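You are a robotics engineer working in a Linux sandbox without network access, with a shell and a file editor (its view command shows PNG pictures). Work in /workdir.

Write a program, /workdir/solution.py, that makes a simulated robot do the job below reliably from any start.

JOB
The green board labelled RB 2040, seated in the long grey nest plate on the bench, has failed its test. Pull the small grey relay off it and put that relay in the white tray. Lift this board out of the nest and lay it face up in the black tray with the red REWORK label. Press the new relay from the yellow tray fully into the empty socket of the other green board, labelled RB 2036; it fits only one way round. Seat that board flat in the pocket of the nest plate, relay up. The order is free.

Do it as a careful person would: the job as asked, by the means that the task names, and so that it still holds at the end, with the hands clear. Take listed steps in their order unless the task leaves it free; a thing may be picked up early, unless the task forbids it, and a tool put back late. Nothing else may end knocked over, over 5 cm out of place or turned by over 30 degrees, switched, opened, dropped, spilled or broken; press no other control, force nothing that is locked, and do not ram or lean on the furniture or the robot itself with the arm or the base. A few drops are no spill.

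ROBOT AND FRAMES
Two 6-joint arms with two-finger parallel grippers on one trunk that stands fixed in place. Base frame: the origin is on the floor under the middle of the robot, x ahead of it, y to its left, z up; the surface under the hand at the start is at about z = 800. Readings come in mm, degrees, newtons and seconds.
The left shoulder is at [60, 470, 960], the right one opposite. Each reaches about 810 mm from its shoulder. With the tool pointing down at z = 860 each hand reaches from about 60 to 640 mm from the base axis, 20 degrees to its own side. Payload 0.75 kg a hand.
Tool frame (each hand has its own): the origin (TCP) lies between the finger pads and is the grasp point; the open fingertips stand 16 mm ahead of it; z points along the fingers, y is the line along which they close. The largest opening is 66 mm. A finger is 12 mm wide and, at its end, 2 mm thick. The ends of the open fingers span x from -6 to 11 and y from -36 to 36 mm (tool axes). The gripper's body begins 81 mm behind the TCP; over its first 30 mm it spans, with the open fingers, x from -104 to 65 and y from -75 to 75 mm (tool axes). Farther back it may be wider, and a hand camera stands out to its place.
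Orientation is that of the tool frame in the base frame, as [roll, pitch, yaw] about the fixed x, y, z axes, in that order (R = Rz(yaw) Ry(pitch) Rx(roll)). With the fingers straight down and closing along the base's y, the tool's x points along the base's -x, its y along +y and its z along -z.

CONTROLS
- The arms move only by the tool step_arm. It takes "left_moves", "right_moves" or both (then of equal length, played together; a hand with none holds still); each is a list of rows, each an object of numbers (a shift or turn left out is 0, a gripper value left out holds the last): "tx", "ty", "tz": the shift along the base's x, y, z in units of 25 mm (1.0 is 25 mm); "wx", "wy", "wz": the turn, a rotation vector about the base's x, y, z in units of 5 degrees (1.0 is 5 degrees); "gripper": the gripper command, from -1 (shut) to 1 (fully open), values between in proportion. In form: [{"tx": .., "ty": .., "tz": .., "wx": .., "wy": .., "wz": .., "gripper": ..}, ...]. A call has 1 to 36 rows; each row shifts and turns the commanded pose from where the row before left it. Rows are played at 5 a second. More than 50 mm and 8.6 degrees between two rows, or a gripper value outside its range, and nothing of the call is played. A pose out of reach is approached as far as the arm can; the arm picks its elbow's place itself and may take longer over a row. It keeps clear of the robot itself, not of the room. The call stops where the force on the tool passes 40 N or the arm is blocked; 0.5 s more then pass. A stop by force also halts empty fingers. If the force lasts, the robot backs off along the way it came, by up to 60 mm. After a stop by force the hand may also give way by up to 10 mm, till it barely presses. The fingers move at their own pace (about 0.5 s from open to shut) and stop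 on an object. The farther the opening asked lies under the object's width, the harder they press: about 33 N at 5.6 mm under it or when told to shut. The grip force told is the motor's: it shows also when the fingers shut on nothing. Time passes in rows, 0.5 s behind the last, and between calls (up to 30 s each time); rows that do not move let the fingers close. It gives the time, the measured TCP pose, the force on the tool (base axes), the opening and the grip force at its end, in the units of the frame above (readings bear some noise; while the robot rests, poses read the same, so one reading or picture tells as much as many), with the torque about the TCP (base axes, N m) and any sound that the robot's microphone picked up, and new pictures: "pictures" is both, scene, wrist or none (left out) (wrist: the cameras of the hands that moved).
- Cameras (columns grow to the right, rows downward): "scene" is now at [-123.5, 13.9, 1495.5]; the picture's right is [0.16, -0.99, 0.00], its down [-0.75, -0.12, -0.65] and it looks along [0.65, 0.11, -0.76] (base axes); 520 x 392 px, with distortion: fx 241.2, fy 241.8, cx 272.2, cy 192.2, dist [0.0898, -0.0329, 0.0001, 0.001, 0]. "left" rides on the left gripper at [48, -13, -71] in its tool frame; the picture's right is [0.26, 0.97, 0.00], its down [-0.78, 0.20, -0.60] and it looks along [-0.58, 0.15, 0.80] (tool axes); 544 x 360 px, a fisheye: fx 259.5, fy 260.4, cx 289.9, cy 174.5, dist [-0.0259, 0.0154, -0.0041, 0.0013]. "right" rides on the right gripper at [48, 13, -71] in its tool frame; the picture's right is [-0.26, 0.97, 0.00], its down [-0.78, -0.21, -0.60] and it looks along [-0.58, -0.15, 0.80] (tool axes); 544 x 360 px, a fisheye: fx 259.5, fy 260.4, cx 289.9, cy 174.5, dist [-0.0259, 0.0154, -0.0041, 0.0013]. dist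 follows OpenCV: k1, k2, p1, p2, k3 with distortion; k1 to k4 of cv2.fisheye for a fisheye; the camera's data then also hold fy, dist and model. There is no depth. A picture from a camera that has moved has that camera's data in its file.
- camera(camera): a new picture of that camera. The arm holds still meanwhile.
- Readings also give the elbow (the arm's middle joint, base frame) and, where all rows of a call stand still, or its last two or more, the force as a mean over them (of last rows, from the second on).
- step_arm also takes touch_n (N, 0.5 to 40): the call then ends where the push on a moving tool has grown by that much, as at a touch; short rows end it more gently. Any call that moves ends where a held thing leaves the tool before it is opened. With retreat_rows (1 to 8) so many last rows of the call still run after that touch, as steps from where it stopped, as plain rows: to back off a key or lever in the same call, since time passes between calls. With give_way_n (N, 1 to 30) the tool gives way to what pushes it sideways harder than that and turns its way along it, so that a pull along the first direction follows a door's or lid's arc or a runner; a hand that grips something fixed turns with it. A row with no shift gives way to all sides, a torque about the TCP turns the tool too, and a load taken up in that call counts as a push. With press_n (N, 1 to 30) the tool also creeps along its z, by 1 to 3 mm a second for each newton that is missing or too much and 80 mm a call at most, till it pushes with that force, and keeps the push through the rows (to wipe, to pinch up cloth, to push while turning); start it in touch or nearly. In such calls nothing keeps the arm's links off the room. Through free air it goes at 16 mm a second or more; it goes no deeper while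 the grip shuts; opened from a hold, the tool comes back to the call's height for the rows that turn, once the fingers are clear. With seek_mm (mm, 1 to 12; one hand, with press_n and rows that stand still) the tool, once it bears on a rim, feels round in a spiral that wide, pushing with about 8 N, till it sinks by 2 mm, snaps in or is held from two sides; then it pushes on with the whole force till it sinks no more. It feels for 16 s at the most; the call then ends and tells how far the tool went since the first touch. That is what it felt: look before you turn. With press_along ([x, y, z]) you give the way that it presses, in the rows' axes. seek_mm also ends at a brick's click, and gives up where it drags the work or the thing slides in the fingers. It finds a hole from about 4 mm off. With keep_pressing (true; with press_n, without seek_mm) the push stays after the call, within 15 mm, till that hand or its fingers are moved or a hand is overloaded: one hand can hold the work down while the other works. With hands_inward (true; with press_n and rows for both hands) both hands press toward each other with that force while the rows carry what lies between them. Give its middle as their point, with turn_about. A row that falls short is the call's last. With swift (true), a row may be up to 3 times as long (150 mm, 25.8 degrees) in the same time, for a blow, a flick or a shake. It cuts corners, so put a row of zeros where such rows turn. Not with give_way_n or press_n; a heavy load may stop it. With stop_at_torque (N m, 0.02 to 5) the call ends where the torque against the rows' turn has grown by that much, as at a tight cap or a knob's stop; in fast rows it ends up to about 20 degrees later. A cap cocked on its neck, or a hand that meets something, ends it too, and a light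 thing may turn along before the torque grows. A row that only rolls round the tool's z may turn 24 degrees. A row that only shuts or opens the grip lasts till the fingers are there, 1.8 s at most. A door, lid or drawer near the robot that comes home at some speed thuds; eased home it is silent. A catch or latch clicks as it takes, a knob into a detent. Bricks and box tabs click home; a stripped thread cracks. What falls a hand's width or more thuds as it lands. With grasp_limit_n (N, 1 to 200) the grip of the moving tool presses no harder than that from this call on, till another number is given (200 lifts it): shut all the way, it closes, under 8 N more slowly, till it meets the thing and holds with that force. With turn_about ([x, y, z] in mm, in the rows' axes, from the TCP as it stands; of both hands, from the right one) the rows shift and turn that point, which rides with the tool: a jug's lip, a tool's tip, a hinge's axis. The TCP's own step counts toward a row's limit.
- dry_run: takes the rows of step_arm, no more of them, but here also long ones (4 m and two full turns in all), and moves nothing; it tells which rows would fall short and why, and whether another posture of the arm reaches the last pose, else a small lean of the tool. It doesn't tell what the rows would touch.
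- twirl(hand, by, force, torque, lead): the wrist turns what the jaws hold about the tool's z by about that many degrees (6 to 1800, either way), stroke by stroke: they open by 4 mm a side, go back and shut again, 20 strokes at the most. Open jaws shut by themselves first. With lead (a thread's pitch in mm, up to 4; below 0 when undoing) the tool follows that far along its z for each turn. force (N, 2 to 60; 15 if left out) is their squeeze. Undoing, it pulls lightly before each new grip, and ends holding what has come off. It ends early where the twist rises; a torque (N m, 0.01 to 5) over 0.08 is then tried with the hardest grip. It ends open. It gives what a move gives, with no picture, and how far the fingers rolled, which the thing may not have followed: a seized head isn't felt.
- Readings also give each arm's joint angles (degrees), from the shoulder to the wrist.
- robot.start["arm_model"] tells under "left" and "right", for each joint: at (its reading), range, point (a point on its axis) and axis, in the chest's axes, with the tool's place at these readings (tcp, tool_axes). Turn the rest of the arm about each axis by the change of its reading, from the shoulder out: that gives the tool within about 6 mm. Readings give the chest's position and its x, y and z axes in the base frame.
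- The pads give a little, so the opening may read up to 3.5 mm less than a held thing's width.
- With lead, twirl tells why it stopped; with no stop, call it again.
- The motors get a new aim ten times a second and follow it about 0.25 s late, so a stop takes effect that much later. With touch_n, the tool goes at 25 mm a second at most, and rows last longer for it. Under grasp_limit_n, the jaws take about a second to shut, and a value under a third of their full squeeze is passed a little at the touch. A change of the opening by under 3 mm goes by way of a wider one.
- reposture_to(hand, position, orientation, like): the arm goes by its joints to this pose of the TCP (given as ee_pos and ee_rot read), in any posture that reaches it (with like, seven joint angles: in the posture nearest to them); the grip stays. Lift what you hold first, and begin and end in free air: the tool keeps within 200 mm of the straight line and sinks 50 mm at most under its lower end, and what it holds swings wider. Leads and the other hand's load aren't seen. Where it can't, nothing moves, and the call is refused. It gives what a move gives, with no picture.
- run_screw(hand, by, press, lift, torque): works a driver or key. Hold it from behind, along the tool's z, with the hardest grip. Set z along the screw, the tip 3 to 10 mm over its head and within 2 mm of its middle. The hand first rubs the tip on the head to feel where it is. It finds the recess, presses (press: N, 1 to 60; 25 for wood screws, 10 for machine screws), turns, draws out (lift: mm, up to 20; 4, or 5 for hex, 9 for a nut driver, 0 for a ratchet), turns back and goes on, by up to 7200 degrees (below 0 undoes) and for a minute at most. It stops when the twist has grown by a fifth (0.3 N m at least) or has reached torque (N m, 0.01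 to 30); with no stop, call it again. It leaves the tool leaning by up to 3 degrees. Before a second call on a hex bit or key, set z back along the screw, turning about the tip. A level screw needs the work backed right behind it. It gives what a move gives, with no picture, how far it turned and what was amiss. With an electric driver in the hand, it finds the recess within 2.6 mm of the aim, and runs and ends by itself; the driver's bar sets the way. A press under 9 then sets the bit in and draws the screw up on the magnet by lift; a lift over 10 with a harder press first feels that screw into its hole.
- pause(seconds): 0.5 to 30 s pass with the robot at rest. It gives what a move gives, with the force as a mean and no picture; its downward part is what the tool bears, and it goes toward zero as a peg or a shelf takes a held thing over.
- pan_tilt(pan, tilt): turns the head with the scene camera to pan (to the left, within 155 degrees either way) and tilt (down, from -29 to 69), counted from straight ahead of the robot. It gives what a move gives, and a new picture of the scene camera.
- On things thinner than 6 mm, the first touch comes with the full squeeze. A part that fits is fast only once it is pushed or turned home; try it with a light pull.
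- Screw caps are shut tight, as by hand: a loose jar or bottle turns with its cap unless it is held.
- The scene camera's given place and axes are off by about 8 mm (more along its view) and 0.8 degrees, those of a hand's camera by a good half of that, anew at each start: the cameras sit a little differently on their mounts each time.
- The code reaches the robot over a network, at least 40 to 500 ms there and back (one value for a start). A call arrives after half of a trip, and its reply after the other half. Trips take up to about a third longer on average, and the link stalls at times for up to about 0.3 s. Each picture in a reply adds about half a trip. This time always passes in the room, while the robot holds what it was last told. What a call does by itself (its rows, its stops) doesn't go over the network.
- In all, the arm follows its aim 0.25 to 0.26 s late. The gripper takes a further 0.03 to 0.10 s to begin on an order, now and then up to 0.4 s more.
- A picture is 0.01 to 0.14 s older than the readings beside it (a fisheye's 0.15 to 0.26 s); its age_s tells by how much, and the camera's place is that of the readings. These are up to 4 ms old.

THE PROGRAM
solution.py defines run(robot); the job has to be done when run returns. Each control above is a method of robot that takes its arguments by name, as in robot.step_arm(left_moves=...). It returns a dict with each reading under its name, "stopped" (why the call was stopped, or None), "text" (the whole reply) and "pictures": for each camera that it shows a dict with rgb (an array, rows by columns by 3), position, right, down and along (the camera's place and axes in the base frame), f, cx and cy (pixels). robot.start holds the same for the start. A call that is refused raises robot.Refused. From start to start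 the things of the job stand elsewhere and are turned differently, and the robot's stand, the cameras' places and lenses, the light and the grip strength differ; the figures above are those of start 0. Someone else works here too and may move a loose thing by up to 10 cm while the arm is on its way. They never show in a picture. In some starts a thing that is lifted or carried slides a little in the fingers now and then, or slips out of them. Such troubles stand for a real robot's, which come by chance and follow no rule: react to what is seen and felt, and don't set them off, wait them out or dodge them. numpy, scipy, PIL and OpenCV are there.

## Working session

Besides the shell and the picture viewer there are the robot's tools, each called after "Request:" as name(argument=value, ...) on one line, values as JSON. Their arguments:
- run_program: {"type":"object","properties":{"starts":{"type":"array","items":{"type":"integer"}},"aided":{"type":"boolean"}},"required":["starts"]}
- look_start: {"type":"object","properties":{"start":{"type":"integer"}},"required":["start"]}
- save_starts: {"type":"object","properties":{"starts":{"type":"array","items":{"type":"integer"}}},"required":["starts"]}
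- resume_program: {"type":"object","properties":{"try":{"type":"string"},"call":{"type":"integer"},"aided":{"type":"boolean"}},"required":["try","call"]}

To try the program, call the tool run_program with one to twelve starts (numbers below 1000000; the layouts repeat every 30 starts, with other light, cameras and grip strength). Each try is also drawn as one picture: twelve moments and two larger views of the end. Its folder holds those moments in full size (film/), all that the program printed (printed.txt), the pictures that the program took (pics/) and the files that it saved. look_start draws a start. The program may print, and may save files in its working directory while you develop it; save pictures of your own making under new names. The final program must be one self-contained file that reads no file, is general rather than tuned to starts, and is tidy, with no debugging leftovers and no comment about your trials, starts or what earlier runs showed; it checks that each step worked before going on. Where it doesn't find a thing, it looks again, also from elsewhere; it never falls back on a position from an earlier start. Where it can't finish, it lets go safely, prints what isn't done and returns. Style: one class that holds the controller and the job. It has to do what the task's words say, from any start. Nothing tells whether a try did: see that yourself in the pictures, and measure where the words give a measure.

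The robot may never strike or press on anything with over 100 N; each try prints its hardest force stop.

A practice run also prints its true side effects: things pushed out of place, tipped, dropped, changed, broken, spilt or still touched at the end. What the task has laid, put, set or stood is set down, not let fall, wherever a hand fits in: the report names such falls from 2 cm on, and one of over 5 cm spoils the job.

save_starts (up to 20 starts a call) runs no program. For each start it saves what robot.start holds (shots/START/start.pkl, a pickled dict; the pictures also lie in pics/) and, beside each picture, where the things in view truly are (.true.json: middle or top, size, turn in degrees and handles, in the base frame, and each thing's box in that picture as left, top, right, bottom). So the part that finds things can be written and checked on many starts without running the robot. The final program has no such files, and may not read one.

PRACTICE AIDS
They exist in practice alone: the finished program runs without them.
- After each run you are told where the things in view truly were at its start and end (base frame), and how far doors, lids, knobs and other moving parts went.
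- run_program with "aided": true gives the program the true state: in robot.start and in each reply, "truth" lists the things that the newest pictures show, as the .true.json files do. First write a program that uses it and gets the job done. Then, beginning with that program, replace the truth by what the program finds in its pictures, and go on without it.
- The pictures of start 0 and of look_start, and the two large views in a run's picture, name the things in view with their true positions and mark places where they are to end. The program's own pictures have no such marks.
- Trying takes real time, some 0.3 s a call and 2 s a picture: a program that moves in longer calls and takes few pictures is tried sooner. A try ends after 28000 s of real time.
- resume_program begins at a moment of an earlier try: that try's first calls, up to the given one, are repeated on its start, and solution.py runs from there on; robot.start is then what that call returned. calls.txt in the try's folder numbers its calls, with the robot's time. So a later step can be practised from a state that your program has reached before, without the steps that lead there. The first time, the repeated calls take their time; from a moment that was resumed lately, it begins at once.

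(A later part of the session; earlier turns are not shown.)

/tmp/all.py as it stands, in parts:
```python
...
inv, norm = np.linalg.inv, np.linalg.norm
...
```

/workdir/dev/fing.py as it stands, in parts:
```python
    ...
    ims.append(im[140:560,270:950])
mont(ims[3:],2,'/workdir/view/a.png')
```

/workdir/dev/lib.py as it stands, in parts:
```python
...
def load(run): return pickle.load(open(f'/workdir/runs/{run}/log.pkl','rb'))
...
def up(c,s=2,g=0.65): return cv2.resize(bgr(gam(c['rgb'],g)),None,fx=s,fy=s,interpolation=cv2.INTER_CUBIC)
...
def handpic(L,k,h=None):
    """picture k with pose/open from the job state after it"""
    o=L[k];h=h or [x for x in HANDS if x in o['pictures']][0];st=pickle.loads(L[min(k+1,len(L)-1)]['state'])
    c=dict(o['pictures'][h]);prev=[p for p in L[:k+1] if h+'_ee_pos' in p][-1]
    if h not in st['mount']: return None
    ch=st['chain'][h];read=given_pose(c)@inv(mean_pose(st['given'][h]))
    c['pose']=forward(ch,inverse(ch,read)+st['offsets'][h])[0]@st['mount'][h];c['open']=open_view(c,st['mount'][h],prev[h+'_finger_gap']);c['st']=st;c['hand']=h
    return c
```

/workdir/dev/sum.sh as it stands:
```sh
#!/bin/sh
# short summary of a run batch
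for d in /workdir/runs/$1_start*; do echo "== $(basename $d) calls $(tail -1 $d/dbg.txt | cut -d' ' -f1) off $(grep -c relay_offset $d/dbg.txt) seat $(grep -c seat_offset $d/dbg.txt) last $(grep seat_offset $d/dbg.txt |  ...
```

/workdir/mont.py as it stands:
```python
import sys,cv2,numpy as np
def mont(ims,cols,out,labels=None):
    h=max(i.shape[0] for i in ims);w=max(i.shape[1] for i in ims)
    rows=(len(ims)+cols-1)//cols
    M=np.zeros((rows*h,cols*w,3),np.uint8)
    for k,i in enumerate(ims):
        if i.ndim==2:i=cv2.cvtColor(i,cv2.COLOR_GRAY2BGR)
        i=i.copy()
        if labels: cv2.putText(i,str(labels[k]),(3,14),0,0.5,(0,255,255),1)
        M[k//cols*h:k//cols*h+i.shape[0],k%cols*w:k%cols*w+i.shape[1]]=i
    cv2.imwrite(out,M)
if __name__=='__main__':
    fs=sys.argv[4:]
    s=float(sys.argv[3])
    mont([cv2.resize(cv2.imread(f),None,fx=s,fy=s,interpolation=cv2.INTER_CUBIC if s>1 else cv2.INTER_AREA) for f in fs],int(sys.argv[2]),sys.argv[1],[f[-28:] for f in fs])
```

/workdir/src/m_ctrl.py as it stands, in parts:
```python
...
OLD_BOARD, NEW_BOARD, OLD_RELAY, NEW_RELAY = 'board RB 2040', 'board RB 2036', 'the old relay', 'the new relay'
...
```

Request:
run_program(starts=[6,7,8,9,10,11,12], aided=true)

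```text
start 6: the program ran to its end; ended at 329 s after 133 calls; force stops 0; side effects: none; picture: runs/018_start6/film.png
truly, at the start (base frame, mm): relay board middle [500.0, 177.0, 816.0], turned 90.0 degrees; plug-in relay middle [496.0, 195.0, 820.0], turned 90.0 degrees; weighing tray middle [288.0, 184.0, 817.0], turned -4.0 degrees; rework tray top [330.0, -43.0, 804.0], turned 90.0 degrees; empty-socket board middle [293.0, 373.0, 806.0], turned 16.0 degrees; grey nest pocket top [500.0, 177.0, 809.0], turned 90.0 degrees; rework tray middle [330.0, -43.0, 811.0], turned 90.0 degrees; plug-in relay middle [445.0, 432.0, 810.0], turned 90.0 degrees; nest plate middle [500.0, 147.0, 812.0], turned 90.0 degrees; relay tray middle [430.0, 457.0, 809.0], turned 90.0 degrees; start button middle [555.0, 547.0, 860.0], slid to -0.0 (shut 0.0, open 4.0); reset button middle [555.0, 605.0, 860.0], slid to -0.0 (shut 0.0, open 4.0); emergency stop button middle [620.0, 555.0, 878.0], slid to 0.0 (shut 0.0, open 8.0); mode dial middle [580.0, 680.0, 864.0], turned to 0.0 degrees (shut 0.0, open 120.0)
truly, at the end (base frame, mm): relay board middle [332.0, -20.0, 810.0], turned -89.0 degrees; plug-in relay middle [297.0, 180.0, 810.0], turned -103.0 degrees; weighing tray middle [288.0, 184.0, 817.0], turned -4.0 degrees; rework tray top [330.0, -43.0, 804.0], turned 90.0 degrees; empty-socket board middle [500.0, 177.0, 816.0], turned 90.0 degrees; grey nest pocket top [500.0, 177.0, 809.0], turned 90.0 degrees; relay tray middle [430.0, 457.0, 809.0], turned 90.0 degrees; lid valve lever middle [552.0, -445.0, 896.0], turned to -25.0 degrees (shut -25.0, open 25.0); start button middle [555.0, 547.0, 860.0], slid to -0.0 (shut 0.0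, open 4.0); reset button middle [555.0, 605.0, 860.0], slid to -0.0 (shut 0.0, open 4.0); plug-in relay middle [496.0, 195.0, 820.0], turned 90.0 degrees; emergency stop button middle [620.0, 555.0, 878.0], slid to 0.0 (shut 0.0, open 8.0); tool drawer middle [408.0, -410.0, 617.0], slid to 0.0 (shut 0.0, open 380.0); nest plate middle [500.0, 147.0, 812.0], turned 90.0 degrees
truly, parts that move: start button slides from 0 (shut) to 4 (open) mm: -0 at the start, -0 to -0 on the way, -0 at the end; reset button slides from 0 (shut) to 4 (open) mm: -0 at the start, -0 to -0 on the way, -0 at the end; emergency stop button slides from 0 (shut) to 8 (open) mm: 0 at the start, 0 to 0 on the way, 0 at the end; mode dial turns from 0 (shut) to 120 (open) degrees: 0 at the start, 0 to 0 on the way, 0 at the end; lid valve lever turns from -25 (shut) to 25 (open) degrees: -25 at the start, -25 to -25 on the way, -25 at the end; tool drawer slides from 0 (shut) to 380 (open) mm: 0 at the start, 0 to 0 on the way, 0 at the end; acrylic lid turns from 0 (shut) to 80 (open) degrees: -0 at the start, -0 to -0 on the way, -0 at the end; outer clamp bar turns from 0 (shut) to 88 (open) degrees: 0 at the start, 0 to 0 on the way, 0 at the end
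Done: finding the things
Done: putting the old relay in the white tray
Done: laying board RB 2040 in the black tray
Done: pressing the new relay into board RB 2036
Done: seating board RB 2036 in the nest

start 7: the program ran to its end; ended at 368 s after 131 calls; force stops 0; side effects: none; picture: runs/018_start7/film.png
truly, at the start (base frame, mm): relay board middle [500.0, 184.0, 816.0], turned 90.0 degrees; plug-in relay middle [496.0, 202.0, 820.0], turned 90.0 degrees; weighing tray middle [322.0, 228.0, 817.0], turned 88.0 degrees; rework tray top [308.0, -109.0, 804.0], turned -92.0 degrees; empty-socket board middle [286.0, 398.0, 806.0], turned -78.0 degrees; grey nest pocket top [500.0, 184.0, 809.0], turned 90.0 degrees; rework tray middle [308.0, -109.0, 811.0], turned -92.0 degrees; plug-in relay middle [445.0, 439.0, 810.0], turned 90.0 degrees; relay tray middle [430.0, 464.0, 809.0], turned 90.0 degrees; start button middle [555.0, 497.0, 860.0], slid to -0.0 (shut 0.0, open 4.0); nest plate middle [500.0, 154.0, 812.0], turned 90.0 degrees; reset button middle [555.0, 555.0, 860.0], slid to -0.0 (shut 0.0, open 4.0); emergency stop button middle [620.0, 505.0, 878.0], slid to 0.0 (shut 0.0, open 8.0)
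truly, at the end (base frame, mm): relay board middle [298.0, -68.0, 810.0], turned 94.0 degrees; plug-in relay middle [317.0, 221.0, 810.0], turned 91.0 degrees; weighing tray middle [323.0, 227.0, 817.0], turned 88.0 degrees; rework tray top [308.0, -109.0, 804.0], turned -92.0 degrees; empty-socket board middle [499.0, 185.0, 816.0], turned 90.0 degrees; grey nest pocket top [500.0, 184.0, 809.0], turned 90.0 degrees; relay tray middle [430.0, 464.0, 809.0], turned 90.0 degrees; lid valve lever middle [552.0, -495.0, 896.0], turned to -25.0 degrees (shut -25.0, open 25.0); start button middle [555.0, 497.0, 860.0], slid to -0.0 (shut 0.0, open 4.0); reset button middle [555.0, 555.0, 860.0], slid to -0.0 (shut 0.0, open 4.0); emergency stop button middle [620.0, 505.0, 878.0], slid to 0.0 (shut 0.0, open 8.0); mode dial middle [580.0, 630.0, 864.0], turned to 0.0 degrees (shut 0.0, open 120.0); plug-in relay middle [495.0, 203.0, 820.0], turned 90.0 degrees; rework tray middle [308.0, -109.0, 811.0], turned -92.0 degrees; tool drawer middle [408.0, -460.0, 617.0], slid to 0.0 (shut 0.0, open 380.0); tester power switch middle [580.0, 698.0, 864.0], turned to 60.0 degrees (shut 0.0, open 60.0)
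truly, parts that move: start button slides from 0 (shut) to 4 (open) mm: -0 at the start, -0 to -0 on the way, -0 at the end; reset button slides from 0 (shut) to 4 (open) mm: -0 at the start, -0 to -0 on the way, -0 at the end; emergency stop button slides from 0 (shut) to 8 (open) mm: 0 at the start, 0 to 0 on the way, 0 at the end; tester power switch turns from 0 (shut) to 60 (open) degrees: 60 at the start, 60 to 60 on the way, 60 at the end; lid valve lever turns from -25 (shut) to 25 (open) degrees: -25 at the start, -25 to -25 on the way, -25 at the end; tool drawer slides from 0 (shut) to 380 (open) mm: 0 at the start, 0 to 0 on the way, 0 at the end; mode dial turns from 0 (shut) to 120 (open) degrees: 0 at the start, 0 to 0 on the way, 0 at the end; outer clamp bar turns from 0 (shut) to 88 (open) degrees: 0 at the start, 0 to 0 on the way, 0 at the end
Done: finding the things
Done: putting the old relay in the white tray
Done: laying board RB 2040 in the black tray
Done: pressing the new relay into board RB 2036
Done: seating board RB 2036 in the nest

start 8: the program ran to its end; ended at 410 s after 142 calls; force stops 0; side effects: none; picture: runs/018_start8/film.png
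truly, at the start (base frame, mm): relay board middle [500.0, -108.0, 816.0], turned 90.0 degrees; plug-in relay middle [496.0, -90.0, 820.0], turned 90.0 degrees; weighing tray middle [316.0, -116.0, 817.0], turned 179.0 degrees; rework tray top [330.0, -328.0, 804.0], turned 90.0 degrees; empty-socket board middle [287.0, 63.0, 806.0], turned 74.0 degrees; grey nest pocket top [500.0, -108.0, 809.0], turned 90.0 degrees; plug-in relay middle [445.0, 147.0, 810.0], turned 90.0 degrees; relay tray middle [430.0, 172.0, 809.0], turned 90.0 degrees; rework tray middle [330.0, -328.0, 811.0], turned 90.0 degrees; lid valve lever middle [552.0, -445.0, 896.0], turned to -25.0 degrees (shut -25.0, open 25.0); nest plate middle [500.0, -138.0, 812.0], turned 90.0 degrees
truly, at the end (base frame, mm): relay board middle [339.0, -280.0, 810.0], turned 90.0 degrees; plug-in relay middle [324.0, -117.0, 810.0], turned 90.0 degrees; weighing tray middle [316.0, -116.0, 817.0], turned 179.0 degrees; rework tray top [330.0, -328.0, 804.0], turned 90.0 degrees; empty-socket board middle [502.0, -106.0, 816.0], turned 90.0 degrees; grey nest pocket top [501.0, -106.0, 809.0], turned 90.0 degrees; rework tray middle [330.0, -328.0, 811.0], turned 90.0 degrees; lid valve lever middle [552.0, -445.0, 896.0], turned to -25.0 degrees (shut -25.0, open 25.0); start button middle [555.0, 547.0, 860.0], slid to -0.0 (shut 0.0, open 4.0); reset button middle [555.0, 605.0, 860.0], slid to -0.0 (shut 0.0, open 4.0); relay tray middle [430.0, 172.0, 809.0], turned 90.0 degrees; emergency stop button middle [620.0, 555.0, 878.0], slid to 0.0 (shut 0.0, open 8.0); mode dial middle [580.0, 680.0, 864.0], turned to 0.0 degrees (shut 0.0, open 120.0); tool drawer middle [408.0, -410.0, 617.0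], slid to 0.0 (shut 0.0, open 380.0)
truly, parts that move: lid valve lever turns from -25 (shut) to 25 (open) degrees: -25 at the start, -25 to -25 on the way, -25 at the end; start button slides from 0 (shut) to 4 (open) mm: -0 at the start, -0 to -0 on the way, -0 at the end; emergency stop button slides from 0 (shut) to 8 (open) mm: 0 at the start, 0 to 0 on the way, 0 at the end; mode dial turns from 0 (shut) to 120 (open) degrees: 0 at the start, 0 to 0 on the way, 0 at the end; tool drawer slides from 0 (shut) to 380 (open) mm: 0 at the start, 0 to 0 on the way, 0 at the end; reset button slides from 0 (shut) to 4 (open) mm: -0 at the start, -0 to -0 on the way, -0 at the end; acrylic lid turns from 0 (shut) to 80 (open) degrees: -0 at the start, -0 to -0 on the way, -0 at the end; inner clamp bar turns from 0 (shut) to 88 (open) degrees: 0 at the start, 0 to 0 on the way, 0 at the end
Done: finding the things
Done: putting the old relay in the white tray
Done: laying board RB 2040 in the black tray
Done: pressing the new relay into board RB 2036
Done: seating board RB 2036 in the nest

start 9: the program ran to its end; ended at 408 s after 135 calls; force stops 0; side effects: none; picture: runs/018_start9/film.png
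truly, at the start (base frame, mm): relay board middle [455.0, 10.0, 816.0], turned 90.0 degrees; plug-in relay middle [451.0, 28.0, 820.0], turned 90.0 degrees; weighing tray middle [275.0, 10.0, 817.0], turned 90.0 degrees; rework tray top [285.0, -210.0, 804.0], turned 90.0 degrees; empty-socket board middle [276.0, 165.0, 806.0], turned 178.0 degrees; grey nest pocket top [455.0, 10.0, 809.0], turned 90.0 degrees; plug-in relay middle [400.0, 265.0, 810.0], turned 90.0 degrees; relay tray middle [385.0, 290.0, 809.0], turned 90.0 degrees; nest plate middle [455.0, -20.0, 812.0], turned 90.0 degrees; rework tray middle [285.0, -210.0, 811.0], turned 90.0 degrees; start button middle [555.0, 497.0, 860.0], slid to -0.0 (shut 0.0, open 4.0)
truly, at the end (base frame, mm): relay board middle [282.0, -203.0, 810.0], turned 90.0 degrees; plug-in relay middle [275.0, 9.0, 810.0], turned 101.0 degrees; weighing tray middle [275.0, 10.0, 817.0], turned 90.0 degrees; rework tray top [285.0, -210.0, 804.0], turned 90.0 degrees; empty-socket board middle [457.0, 9.0, 816.0], turned 90.0 degrees; grey nest pocket top [455.0, 10.0, 809.0], turned 90.0 degrees; relay tray middle [385.0, 290.0, 809.0], turned 90.0 degrees; rework tray middle [285.0, -210.0, 811.0], turned 90.0 degrees; lid valve lever middle [552.0, -495.0, 896.0], turned to -25.0 degrees (shut -25.0, open 25.0); start button middle [555.0, 497.0, 860.0], slid to -0.0 (shut 0.0, open 4.0); reset button middle [555.0, 555.0, 860.0], slid to -0.0 (shut 0.0, open 4.0); emergency stop button middle [620.0, 505.0, 878.0], slid to 0.0 (shut 0.0, open 8.0); mode dial middle [580.0, 630.0, 864.0], turned to 0.0 degrees (shut 0.0, open 120.0); tool drawer middle [408.0, -460.0, 617.0], slid to 0.0 (shut 0.0, open 380.0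); tester power switch middle [580.0, 698.0, 864.0], turned to 60.0 degrees (shut 0.0, open 60.0)
truly, parts that move: start button slides from 0 (shut) to 4 (open) mm: -0 at the start, -0 to -0 on the way, -0 at the end; reset button slides from 0 (shut) to 4 (open) mm: -0 at the start, -0 to -0 on the way, -0 at the end; emergency stop button slides from 0 (shut) to 8 (open) mm: 0 at the start, 0 to 0 on the way, 0 at the end; mode dial turns from 0 (shut) to 120 (open) degrees: 0 at the start, 0 to 0 on the way, 0 at the end; lid valve lever turns from -25 (shut) to 25 (open) degrees: -25 at the start, -25 to -25 on the way, -25 at the end; tool drawer slides from 0 (shut) to 380 (open) mm: 0 at the start, 0 to 0 on the way, 0 at the end; tester power switch turns from 0 (shut) to 60 (open) degrees: 60 at the start, 60 to 60 on the way, 60 at the end; acrylic lid turns from 0 (shut) to 80 (open) degrees: -0 at the start, -0 to -0 on the way, -0 at the end
Done: finding the things
Done: putting the old relay in the white tray
Done: laying board RB 2040 in the black tray
Done: pressing the new relay into board RB 2036
Done: seating board RB 2036 in the nest

start 10: the program ran to its end; ended at 186 s after 64 calls; force stops 0; side effects: board/cap is still touched; picture: runs/018_start10/film.png
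truly, at the start (base frame, mm): relay board middle [500.0, 129.0, 816.0], turned 90.0 degrees; plug-in relay middle [496.0, 147.0, 820.0], turned 90.0 degrees; weighing tray middle [296.0, 128.0, 817.0], turned 170.0 degrees; rework tray top [330.0, -91.0, 804.0], turned 90.0 degrees; empty-socket board middle [263.0, 380.0, 806.0], turned -89.0 degrees; grey nest pocket top [500.0, 129.0, 809.0], turned 90.0 degrees; lid valve lever middle [552.0, -445.0, 896.0], turned to -25.0 degrees (shut -25.0, open 25.0); plug-in relay middle [445.0, 384.0, 810.0], turned 90.0 degrees; relay tray middle [430.0, 409.0, 809.0], turned 90.0 degrees; start button middle [555.0, 547.0, 860.0], slid to -0.0 (shut 0.0, open 4.0); tool drawer middle [408.0, -410.0, 617.0], slid to 0.0 (shut 0.0, open 380.0); nest plate middle [500.0, 99.0, 812.0], turned 90.0 degrees; emergency stop button middle [620.0, 555.0, 878.0], slid to 0.0 (shut 0.0, open 8.0); reset button middle [555.0, 605.0, 860.0], slid to -0.0 (shut 0.0, open 4.0)
truly, at the end (base frame, mm): relay board middle [311.0, 113.0, 847.0], turned 69.0 degrees; plug-in relay middle [313.0, 131.0, 850.0], turned 69.0 degrees; weighing tray middle [309.0, 182.0, 817.0], turned 170.0 degrees; rework tray top [330.0, -91.0, 804.0], turned 90.0 degrees; empty-socket board middle [263.0, 380.0, 806.0], turned -89.0 degrees; grey nest pocket top [500.0, 129.0, 809.0], turned 90.0 degrees; grey nest probes middle [498.0, 129.0, 808.0], slid to -0.0 (shut 0.0, open 2.0); nest plate middle [500.0, 99.0, 812.0], turned 90.0 degrees; rework tray middle [330.0, -91.0, 811.0], turned 90.0 degrees; relay tray middle [430.0, 409.0, 809.0], turned 90.0 degrees; plug-in relay middle [445.0, 384.0, 810.0], turned 90.0 degrees; start button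 middle [555.0, 547.0, 860.0], slid to -0.0 (shut 0.0, open 4.0); reset button middle [555.0, 605.0, 860.0], slid to -0.0 (shut 0.0, open 4.0); emergency stop button middle [620.0, 555.0, 878.0], slid to 0.0 (shut 0.0, open 8.0); mode dial middle [580.0, 680.0, 864.0], turned to 0.0 degrees (shut 0.0, open 120.0)
truly, parts that move: lid valve lever turns from -25 (shut) to 25 (open) degrees: -25 at the start, -25 to -25 on the way, -25 at the end; start button slides from 0 (shut) to 4 (open) mm: -0 at the start, -0 to -0 on the way, -0 at the end; tool drawer slides from 0 (shut) to 380 (open) mm: 0 at the start, 0 to 0 on the way, 0 at the end; emergency stop button slides from 0 (shut) to 8 (open) mm: 0 at the start, 0 to 0 on the way, 0 at the end; reset button slides from 0 (shut) to 4 (open) mm: -0 at the start, -0 to -0 on the way, -0 at the end; mode dial turns from 0 (shut) to 120 (open) degrees: 0 at the start, 0 to 0 on the way, 0 at the end; acrylic lid turns from 0 (shut) to 80 (open) degrees: -0 at the start, -0 to -0 on the way, -0 at the end; outer clamp bar turns from 0 (shut) to 88 (open) degrees: 0 at the start, 0 to 0 on the way, 0 at the end
Done: finding the things
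Trouble with putting the old relay in the white tray: there is no clear way for the old relay
Trouble with putting the old relay in the white tray: there is no clear way for the old relay
Trouble with putting the old relay in the white tray: there is no clear way for the old relay
Not done: putting the old relay in the white tray

start 11: the program ran to its end; ended at 426 s after 148 calls; force stops 0; side effects: none; picture: runs/018_start11/film.png
truly, at the start (base frame, mm): relay board middle [500.0, -128.0, 816.0], turned 90.0 degrees; plug-in relay middle [496.0, -110.0, 820.0], turned 90.0 degrees; weighing tray middle [283.0, -71.0, 817.0], turned 91.0 degrees; rework tray top [330.0, -348.0, 804.0], turned 90.0 degrees; empty-socket board middle [273.0, 79.0, 806.0], turned 45.0 degrees; grey nest pocket top [500.0, -128.0, 809.0], turned 90.0 degrees; plug-in relay middle [445.0, 127.0, 810.0], turned 90.0 degrees; relay tray middle [430.0, 152.0, 809.0], turned 90.0 degrees; rework tray middle [330.0, -348.0, 811.0], turned 90.0 degrees; lid valve lever middle [552.0, -495.0, 896.0], turned to -25.0 degrees (shut -25.0, open 25.0); nest plate middle [500.0, -158.0, 812.0], turned 90.0 degrees
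truly, at the end (base frame, mm): relay board middle [333.0, -331.0, 810.0], turned 89.0 degrees; plug-in relay middle [290.0, -72.0, 810.0], turned 100.0 degrees; weighing tray middle [283.0, -71.0, 817.0], turned 91.0 degrees; rework tray top [330.0, -348.0, 804.0], turned 90.0 degrees; empty-socket board middle [501.0, -124.0, 816.0], turned 90.0 degrees; grey nest pocket top [500.0, -124.0, 809.0], turned 90.0 degrees; rework tray middle [330.0, -348.0, 811.0], turned 90.0 degrees; lid valve lever middle [552.0, -495.0, 896.0], turned to -25.0 degrees (shut -25.0, open 25.0); start button middle [555.0, 497.0, 860.0], slid to -0.0 (shut 0.0, open 4.0); emergency stop button middle [620.0, 505.0, 878.0], slid to 0.0 (shut 0.0, open 8.0); relay tray middle [430.0, 152.0, 809.0], turned 90.0 degrees; tool drawer middle [408.0, -460.0, 617.0], slid to 0.0 (shut 0.0, open 380.0); nest plate middle [500.0, -154.0, 812.0], turned 90.0 degrees
truly, parts that move: lid valve lever turns from -25 (shut) to 25 (open) degrees: -25 at the start, -25 to -25 on the way, -25 at the end; start button slides from 0 (shut) to 4 (open) mm: -0 at the start, -0 to -0 on the way, -0 at the end; emergency stop button slides from 0 (shut) to 8 (open) mm: 0 at the start, 0 to 0 on the way, 0 at the end; tool drawer slides from 0 (shut) to 380 (open) mm: 0 at the start, 0 to 0 on the way, 0 at the end; acrylic lid turns from 0 (shut) to 80 (open) degrees: -0 at the start, -0 to -0 on the way, -0 at the end; inner clamp bar turns from 0 (shut) to 88 (open) degrees: 0 at the start, 0 to 0 on the way, 0 at the end; inner toggle clamp turns from 0 (shut) to 58 (open) degrees: -0 at the start, -0 to -0 on the way, -0 at the end; reset button slides from 0 (shut) to 4 (open) mm: -0 at the start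, -0 to -0 on the way, -0 at the end
Done: finding the things
Done: putting the old relay in the white tray
Done: laying board RB 2040 in the black tray
Done: pressing the new relay into board RB 2036
Done: seating board RB 2036 in the nest

start 12: the program ran to its end; ended at 368 s after 140 calls; force stops 0; side effects: none; picture: runs/018_start12/film.png
truly, at the start (base frame, mm): relay board middle [500.0, 111.0, 816.0], turned 90.0 degrees; plug-in relay middle [496.0, 129.0, 820.0], turned 90.0 degrees; weighing tray middle [286.0, 112.0, 817.0], turned 89.0 degrees; rework tray top [330.0, -109.0, 804.0], turned 90.0 degrees; empty-socket board middle [290.0, 265.0, 806.0], turned -119.0 degrees; grey nest pocket top [500.0, 111.0, 809.0], turned 90.0 degrees; rework tray middle [330.0, -109.0, 811.0], turned 90.0 degrees; nest plate middle [500.0, 81.0, 812.0], turned 90.0 degrees; plug-in relay middle [445.0, 366.0, 810.0], turned 90.0 degrees; relay tray middle [430.0, 391.0, 809.0], turned 90.0 degrees; start button middle [555.0, 547.0, 860.0], slid to -0.0 (shut 0.0, open 4.0)
truly, at the end (base frame, mm): relay board middle [324.0, -110.0, 810.0], turned 91.0 degrees; plug-in relay middle [287.0, 106.0, 810.0], turned 92.0 degrees; weighing tray middle [286.0, 112.0, 817.0], turned 89.0 degrees; rework tray top [330.0, -109.0, 804.0], turned 90.0 degrees; empty-socket board middle [500.0, 111.0, 816.0], turned 90.0 degrees; grey nest pocket top [500.0, 111.0, 809.0], turned 90.0 degrees; relay tray middle [430.0, 391.0, 809.0], turned 90.0 degrees; lid valve lever middle [552.0, -445.0, 896.0], turned to -25.0 degrees (shut -25.0, open 25.0); start button middle [555.0, 547.0, 860.0], slid to -0.0 (shut 0.0, open 4.0);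 reset button middle [555.0, 605.0, 860.0], slid to -0.0 (shut 0.0, open 4.0); emergency stop button middle [620.0, 555.0, 878.0], slid to 0.0 (shut 0.0, open 8.0); rework tray middle [330.0, -109.0, 811.0], turned 90.0 degrees; mode dial middle [580.0, 680.0, 864.0], turned to 0.0 degrees (shut 0.0, open 120.0); tool drawer middle [408.0, -410.0, 617.0], slid to 0.0 (shut 0.0, open 380.0); plug-in relay middle [496.0, 129.0, 820.0], turned 90.0 degrees
truly, parts that move: start button slides from 0 (shut) to 4 (open) mm: -0 at the start, -0 to -0 on the way, -0 at the end; reset button slides from 0 (shut) to 4 (open) mm: -0 at the start, -0 to -0 on the way, -0 at the end; mode dial turns from 0 (shut) to 120 (open) degrees: 0 at the start, 0 to 0 on the way, 0 at the end; lid valve lever turns from -25 (shut) to 25 (open) degrees: -25 at the start, -25 to -25 on the way, -25 at the end; tool drawer slides from 0 (shut) to 380 (open) mm: 0 at the start, 0 to 0 on the way, 0 at the end; emergency stop button slides from 0 (shut) to 8 (open) mm: 0 at the start, 0 to 0 on the way, 0 at the end; acrylic lid turns from 0 (shut) to 80 (open) degrees: -0 at the start, -0 to -0 on the way, -0 at the end; outer clamp bar turns from 0 (shut) to 88 (open) degrees: 0 at the start, 0 to 0 on the way, 0 at the end
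Done: finding the things
Done: putting the old relay in the white tray
Done: laying board RB 2040 in the black tray
Done: pressing the new relay into board RB 2036
Done: seating board RB 2036 in the nest
```

```bash
sed -i 's/grep -v "heard snap"/grep -vE "heard (snap|pop)$"/' /workdir/dev/sum.sh; /workdir/dev/sum.sh 018
```

```text
== 018_start10 calls 64 off 0 seat 0 last 
61 TROUBLE remove_old_relay there is no clear way for the old relay
62 TROUBLE remove_old_relay there is no clear way for the old relay
63 TROUBLE remove_old_relay there is no clear way for the old relay
== 018_start11 calls 148 off 6 seat 6 last  (0.1,-0.8,0.2 y0.2 t0.2) 
== 018_start12 calls 140 off 4 seat 7 last  (0.7,0.1,-0.1 y0.1 t0.1) 
== 018_start6 calls 133 off 4 seat 5 last  (-0.6,-0.1,0.0 y0.1 t0.0) 
== 018_start7 calls 131 off 4 seat 5 last  (0.8,0.7,0.1 y0.1 t0.2) 
== 018_start8 calls 142 off 4 seat 6 last  (0.1,-1.0,0.1 y-0.1 t0.2) 
== 018_start9 calls 135 off 4 seat 5 last  (-0.9,-1.1,-0.0 y0.0 t0.2) 
```

```bash
cd /workdir/runs; cat > ../dev/sh.sh <<'E'
#!/bin/sh
awk -v a=$2 -v b=$3 '$1>=a && $1<=b' /workdir/runs/$1/dbg.txt | grep -E "${4:-.}" | sed -E 's/ +/ /g; s/\[ ?([^ ]+ [^ ]+ [^ ]+) [^]]*\] F/[\1] F/' | cut -c1-${5:-140}
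E
chmod +x ../dev/sh.sh; ../dev/sh.sh 018_start10 38 61; grep -E "plan_pull|TRUE white" 018_start10/dbg.txt;  cat > /tmp/a.py <<'E'
import sys;sys.path.insert(0,'/workdir/dev')
from lib import *
L=load(sys.argv[1]);ims=[]
for k in map(int,sys.argv[2:]):
    for n,c in L[k].get('pictures',{}).items():
        im=cv2.resize(up(c,1),(544,360) if n!='scene' else (478,360));im=np.pad(im,((0,0),(0,544-im.shape[1]),(0,0)));cv2.putText(im,f'{k} {n}',(2,14),0,.5,(0,255,255));ims.append(im)
while len(ims)%3 and len(ims)>3: ims.append(ims[0]*0)
cv2.imwrite('/workdir/view/a.png',np.vstack([np.hstack(ims[i:i+3]) for i in range(0,len(ims),3)]))
E
cp /tmp/a.py ../dev/pics.py; python ../dev/pics.py 018_start10 $(seq 46 61)
```

```text
38 see right OB -> True (339.7,-89.4,805.3 y90.0 t0.0)
39 travel right H(360.1,-112.1,865.0 y120 p0 r0) 66.00 -> [-0. -2. 2.2] F [-3 -4 -1]
40 see right OB -> True (338.4,-88.5,804.8 y91.0 t0.0)
41 travel right H(334.1,-70.6,859.5 y91 p-32 r0) 28.00 -> [3. 0.3 1.7] F [ 3 4 -2]
42 see right OB -> True (338.0,-88.2,805.6 y90.5 t0.0)
43 move right H(333.9,-70.3,828.4 y90 p-32 r0) 10 -> [-0.8 -2.6 -0.6] F [ 2 2 -1]
44 see right OB -> True (337.6,-88.0,805.7 y90.4 t0.0)
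45 move right H(333.5,-70.0,815.4 y90 p-32 r-0) 3 -> [0.4 -1.2 -0.3] F [2 2 1]
46 pick right OB H(18.0,4.0,9.8 y0 p-32 r0) -> 11.70
47 TRUE relay 337 -68 814 90 0
47 travel left H(315.4,52.9,880.7 y90 p42 r0) 30 -> [-2.4 -2.4 -2.8] F [ 2 0 -1]
48 move left H(315.4,-32.1,831.9 y90 p42 r0) 12 -> [-1.7 -0.7 -1.5] F [-5 7 0]
49 see left OB -> True (346.5,-86.0,806.3 y89.6 t0.0)
50 TRUE white 307 180 170 0
50 move left H(324.8,-44.9,814.3 y90 p42 r0) 5 -> [-0.2 -2. 10.8] F [-7 6 5]
51 TRUE white 308 178 170 4
51 move left H(324.8,-44.9,804.3 y90 p42 r0) 2 -> [3.3 -8.5 23.7] F [-2 -2 21]
52 TRUE white 309 179 170 0
53 TRUE OB 342 -89 826 90 2
53 TRUE relay 338 -71 829 90 2
53 move right H(335.1,-71.8,837.7 y90 p-32 r-0) 2.50 -> [1.6 -2.9 -6.9] F [ 3 4 -11]
54 see right OB -> False (346.5,-86.0,806.3 y89.6 t0.0)
56 TRUE OB 342 -89 828 90 2
56 TRUE white 309 182 170 0
56 TRUE relay 338 -71 831 90 2
56 move left H(323.3,-40.8,842.5 y87 p44 r-3) 5 -> [0.5 2.1 -6.9] F [ 2 -3 -4]
57 move left H(313.0,50.4,877.9 y90 p42 r0) 15 -> [2.6 -0.6 -4.1] F [ 6 -8 -2]
58 TRUE OB 343 -88 830 90 2
58 TRUE relay 339 -70 833 90 2
58 travel left H(250.0,450.0,1000.0 y0 p0 r0) -> [-1. -1.2 0.3] F [ 7 -1 0]
59 TRUE OB 344 -89 852 90 1
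59 TRUE relay 340 -71 856 90 2
59 move right H(336.8,-73.8,854.6 y91 p-31 r-0) 8 -> [1.2 -0.1 2.6] F [ 6 6 -2]
60 TRUE OB 309 112 845 69 2
60 TRUE relay 312 130 849 69 2
60 move right H(315.6,126.3,854.6 y68 p-32 r0) 25 -> [-4.1 0.5 -3.9] F [-10 -17 -4]
61 tray_moved white -> True 
61 TROUBLE remove_old_relay there is no clear way for the old relay
61 make_safe -> 
0    TRUE white 296 128 170 0
6    TRUE white 302 184 169 0
11 plan_pull  -> (345.7,-85.0,805.6 y90.0 t0.0) right H(18.0,4.0,9.8 y0 p-32 r0) H(41.0,22.0,0.0 y0 p42 r0) 
50    TRUE white 307 180 170 0
51    TRUE white 308 178 170 4
52    TRUE white 309 179 170 0
56    TRUE white 309 182 170 0
```

View /workdir/view/a.png

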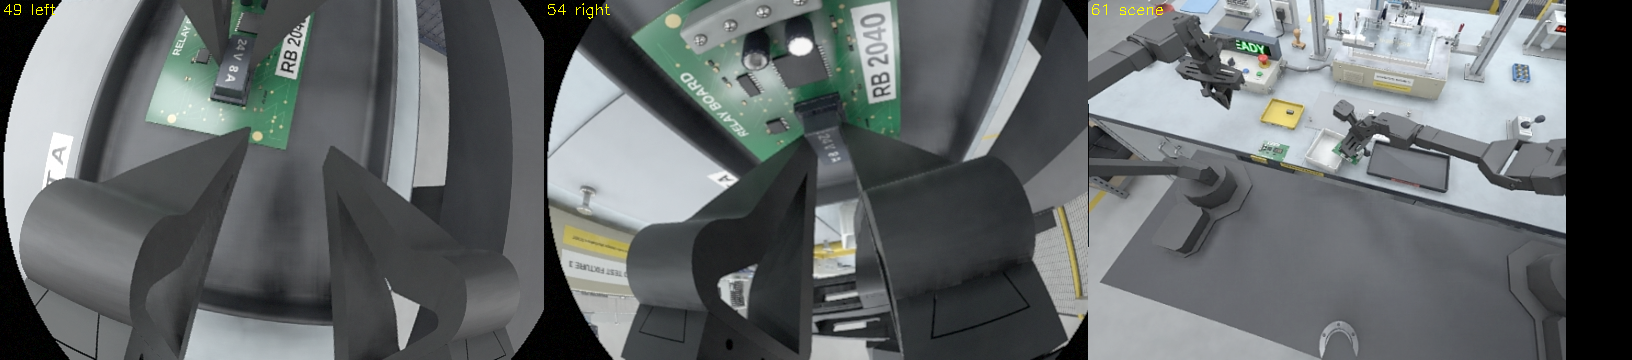

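```bash
cd /workdir/dev; cat > moved.py <<'E'
from lib import *
for run in sorted(os.path.basename(os.path.dirname(p)) for a in sys.argv[1:] for p in glob.glob(f'../runs/{a}*/log.pkl')):
    L=load(run);last={};out=[]
    for k,o in enumerate(L):
        st=pickle.loads(o['state']) if isinstance(o.get('state'),bytes) else {}
        heldn=[v['name'] for v in st.get('held',{}).values() if v]
        if OLD_BOARD in heldn: last.pop('relay board',None)
        if NEW_BOARD in heldn: last.pop('empty-socket board',None)
        for t in o.get('truth') or []:
            n=t['name']
            if n in('weighing tray','rework tray','relay tray','nest plate','relay board','empty-socket board'):
                v=np.array(t.get('centre',t.get('top'))[:2])
                if n in last and norm(v-last[n][1])>15: out.append(f"{n} calls {last[n][0]}-{k} t={[p for p in L[:k+1] if 't' in p][-1]['t']} by {v-last[n][1]} turn {t['yaw']-last[n][2]}")
                last[n]=k,v,t['yaw']
    if out: print(run,out)
E
python moved.py 01; ls -d ../runs/01* | wc -l
```

```text
011_start9 ['relay board calls 17-18 t=38.5 by [-172. -157.] turn 0.0']
018_start10 ['weighing tray calls 5-6 t=19.0 by [ 6. 56.] turn -1.0', 'relay board calls 59-60 t=178.4 by [-35. 201.] turn -21.0']
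23
```

```bash
cd /workdir/runs; k=$(grep "in the way" 015_start19/dbg.txt | head -1 | cut -d' ' -f1); ../dev/sh.sh 015_start19 $((k-4)) $k | grep -v "TRUE relay"; for r in 018_start7 015_start3; do grep -A2 "TRUE white" $r/dbg.txt | tail -2 | cut -c1-120; done; echo holds; for d in 016* 018*; do grep -E "move.* 2 ->" $d/dbg.txt | head -1 | sed 's/  */ /g' | cut -c1-110; done; cd ../dev; cat t_plan.py; cat t_scene.py | head -30
```

```text
21 TRUE OB 513 -59 832 180 2
21 move right H(501.9,-64.0,840.9 y90 p-24 r-0) 25 -> [-2.5 1. -2.6] F [15 10 0]
22 see_load right -> (518.5,-59.5,828.6 y-179.9 t2.0) H(18.2,3.7,8.5 y-89 p-22 r-1) 26.80
23 TRUE OB 515 -60 815 180 1
23 move right H(501.8,-63.7,820.1 y91 p-22 r-1) 8 -> [0.2 -0.4 0.8] F [7 4 0]
24 TRUE OB 517 -58 809 180 0
24 move right H(501.8,-63.7,806.1 y91 p-22 r-1) 3 -> [1.8 2.1 8.7] F [-1 -1 4]
25 TRUE OB 517 -57 812 180 0
25 TROUBLE remove_old_relay something is in the way of board RB 2040
0    TRUE black 308 -109 -92 0
0    TRUE NB 286 398 806 -78 0
0    TRUE black 330 -202 90 0
0    TRUE NB 305 180 806 -113 0
holds
54 move right H(302.8,-76.9,801.9 y-4 p42 r0) 2 -> [-0.6 0.1 6.3 0.3 0.1 0.2] F [-10 -11 6]
54 move right H(340.8,-163.8,804.2 y-156 p25 r0) 2 -> [ 1.3 -0.3 4.2 0.1 -0.2 0.1] F [-3 -3 6]
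55 move right H(360.9,-10.5,804.7 y-150 p25 r0) 2 -> [-0.5 1.4 4.2 0.5 -0.2 0.2] F [-3 -6 1]
50 move left H(309.7,-134.6,804.1 y91 p42 r0) 2 -> [ 1.5 -1.7 5.8 -0.5 -0.2 0.2] F [-8 12 3]
59 move right H(342.2,-38.0,805.8 y-90 p42 r-0) 2 -> [ 1.5 2.3 5.1 0.6 -0.3 -0.3] F [-1 -1 2]
52 move left H(351.2,-155.8,804.1 y90 p42 r0) 2 -> [ 0.1 -2.7 6.1 -0.7 -0.1 0.2] F [-5 8 1]
51 move left H(324.8,-44.9,804.3 y90 p42 r0) 2 -> [ 3.3 -8.5 23.7 -2.5 -0.9 0.5] F [-2 -2 21]
37 move left H(471.0,-87.9,809.1 y110 p42 r0) 2 -> [ 0.6 -0.7 4.7 -0.3 -0.4 0.1] F [0 1 5]
56 move left H(336.9,-68.4,803.1 y70 p42 r-0) 2 -> [ 1.2 -2.6 7. -0.6 -0.4 -0.2] F [-3 4 2]
57 move right H(349.9,-60.4,803.0 y-89 p42 r0) 2 -> [ 1.7 1.5 7.7 0.8 -0.4 -0.3] F [1 0 5]
51 move right H(284.3,-80.0,806.4 y-149 p25 r0) 2 -> [ 0.3 1.2 4.3 0.3 -0.2 0.1] F [ 0 -2 2]
36 move left H(475.8,-65.9,806.5 y150 p42 r0) 2 -> [ 1.1 0.3 6.6 -0.6 -0.6 0.1] F [ 1 -3 2]
56 move left H(262.1,-162.8,803.8 y90 p42 r0) 2 -> [ 0.8 -2.4 6.6 -0.6 -0.4 0. ] F [-2 1 1]
from lib import *
class R: pass
def desc(G):
    d=G@shift(*TIP)@inv(DOWN);y,p,r=Rotation.from_matrix(d[:3,:3]).as_euler('ZYX',degrees=True);return '(%.0f,%.0f|y%.0f p%.0f)'%(*d[:2,3],y,p)
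def P(M): return '(%.0f,%.0f,%.0f)'%(*M[:2,3],yaw_of(M))
def job(s):
    o=pickle.load(open(f'../shots/{s}/start.pkl','rb'));r=R();r.start=o;j=RelayJob(r)
    c=o['pictures']['scene'];c['pose']=given_pose(c);c['open']=np.ones(c['rgb'].shape[:2],np.float32)
    T={}
    for f in glob.glob(f'../shots/{s}/pics/*.true.json'):
        for t in json.load(open(f))['things']: T[t['name']]=t
    for k,n,z in (('white','weighing tray',800),('black','rework tray',800),('yellow','relay tray',800),(OLD_BOARD,'relay board',811.6),('nest','relay board',811.6),(NEW_BOARD,'empty-socket board',801.6)):
        t=T[n];j.place[k]=flat(*t.get('centre',t.get('top'))[:2],z,t['yaw'])
    c['colours']=colour_maps(c);w=best_outlines(*outline_scores(c,'white'))[0][0];c['pose']=shift(*(j.place['white']-w)[:3,3])@c['pose']
    j.bare=top_view(c,c['colours']['bare'],0);return j
if __name__=='__main__':
  for s in map(int,sys.argv[1:]):
    j=job(s);t0=time.time();line=f'{s} nest{P(j.place["nest"])} '
    def st(h,M,n): return '%.1f/e%.0f'%(j.strain(h,M[None],j.obstacles(n))[0],inverse(j.chain[h],M)[2])
    try:
        sp,p,g,ho=j.plan_pull();line+=f'{p} {desc(g)} spot{P(sp)} tray={j.in_tray("black",sp)} {st(p,sp@g,OLD_BOARD)} hold{desc(ho)} {st(OTHER[p],sp@ho,OLD_BOARD)} ap {hands_apart(**{p:g,OTHER[p]:ho}):.0f} t{time.time()-t0:.0f}'
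    except Trouble as e: line+=str(e)
    j.place[OLD_BOARD]=j.black_spots()[4];j.plugged={NEW_BOARD};line+=' ||';t0=time.time()
    try:
        for _ in range(3):
            h,g,t,f=j.plan_carry(NEW_BOARD,j.place['nest'][None]);line+=f' {h}';j.place[NEW_BOARD]=t
            if f: break
    except Trouble as e: line+=str(e)
    print(line,'t%.0f'%(time.time()-t0),flush=True)
from lib import *
E=[]
for s in range(20):
    o=pickle.load(open(f'../shots/{s}/start.pkl','rb'));c=o['pictures']['scene'];c['pose']=given_pose(c);c['open']=np.ones(c['rgb'].shape[:2],np.float32);c['colours']=colour_maps(c)
    T={}
    for f in glob.glob(f'../shots/{s}/pics/*.true.json'):
        for t in json.load(open(f))['things']: T[t['name']]=t
    line=f'{s:2d}';e=[];t0=time.time();G=best_outlines(*outline_scores(c,'green'))
    for col,n in (('white','weighing tray'),('black','rework tray'),('yellow','relay tray'),(0,'relay board'),(0,'empty-socket board')):
        if n not in T: e.append([np.nan]*2);continue
        t=T[n];p=np.array(t.get('centre',t.get('top'))[:2])
        F=best_outlines(*outline_scores(c,col)) if col else sorted(G[:2],key=lambda f:norm(f[0][:2,3]-p))[:1]+G[2:]
        if not F: e.append([np.nan]*2);line+=' | none';continue
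        d=F[0][0][:2,3]-p;e.append(d);line+=' | %3.0f %3.0f y%3.0f %.2f/%.2f'%(*d,wrap(yaw_of(F[0][0])-t['yaw'],180),F[0][1],F[1][1] if len(F)>1 else 0)
    print(line,[g[0][:2,3] for g in G[2:3]]);E.append(e)
E=np.array(E);print(np.nanmean(E,0).ravel(),np.nanstd(E,0).ravel());E-=np.nanmean(E[:,3:],1)[:,None];print(np.nanmean(E,0).ravel(),np.nanstd(E,0).ravel(),np.nanmax(abs(E),0).ravel())
```

```bash
cd /workdir/runs; for d in 016* 018*; do echo "$d: $(grep -E "see_load| pick " $d/dbg.txt | sed -E 's/.*pick [a-z]+ (the )?([A-Za-z]+)[^H]*H\(([^ ]*) y[-0-9]+ p([-0-9]+).*/\n\2 \3 p\4/; s/.*see_load.*H\(([^ ]*) y[-0-9]+ p([-0-9]+) r([-0-9]+).*/> \1 p\2 r\3/' | python3 -c "
import sys,re
import numpy as np
out=[]
for l in sys.stdin:
    v=np.array([float(x) for x in re.findall(r'-?\d+\.?\d*',l)])
    if not len(v): continue
    if l[0]!='>': n=l.split()[0];p=np.r_[v,0];first=True;continue
    d=v-p
    if abs(d[:3]).max()>(3 if first else 0.9) or abs(d[3:]).max()>2: out.append(n+('*' if first else '')+str(d.round(1)))
    p=v;first=False
print(*out)")"; done; grep -h relay_on 016*/dbg.txt 018*/dbg.txt | sed -E 's/.*\[ ?//' | awk '{printf "%s/%s ", $3, $NF}'
```

```text
016_start0: OB*[-17.9  -3.5 -14.    0.   -0. ]
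016_start1: OB*[-0.7  0.1  4.3  0.   1. ] OB*[-19.5  -4.1 -14.    0.    0. ]
016_start2: OB*[-18.2  -4.1 -13.6   0.   -1. ]
016_start3: OB*[-20.8  -3.4 -13.2   0.    0. ]
016_start4: OB*[-17.3  -4.  -14.6   0.   -0. ]
016_start5: OB*[-20.8  -3.4  -9.9   0.    0. ]
018_start10: 
018_start11: OB*[-16.6  -4.1 -15.1   0.   -0. ]
018_start12: OB*[-21.1  -3.3 -12.7   0.   -0. ]
018_start6: OB*[-16.9  -4.  -14.3   0.    0. ]
018_start7: OB*[-17.8  -4.  -15.1   0.   -0. ] new[-1.5 -0.3  2.4  0.   0. ] new[ 1.   0.2 -2.6  0.   0. ]
018_start8: OB*[-17.4  -4.  -15.3   0.   -0. ]
018_start9: OB*[-20.2  -3.6 -14.5   0.   -0. ]
0.4/0.98 -0.1/0.99 0.2/0.98 -0.1/0.98 0.1/0.99 0.2/0.98 0.2/0.97 -0./0.97 -0.6/0.98 -0.2/0.96 0.3/0.93 0.2/0.96 0./0.99 0.2/0.98 0.2/0.99 0.1/0.98 0.2/0.97 0.1/0.97 0.1/0.98 0.1/0.99 -0.2/0.98 -0./0.96 0.1/0.96 -0.1/0.96 -0.2/0.97 -0.1/0.98 0.2/0.99 0.4/0.98 0.1/0.99 0.5/0.98 0.7/0.98 -0.3/0.98 0./0.98 0.1/0.98 -0.2/0.97 -0.1/0.97 0.2/0.98 0./0.98 -0./0.98 
```

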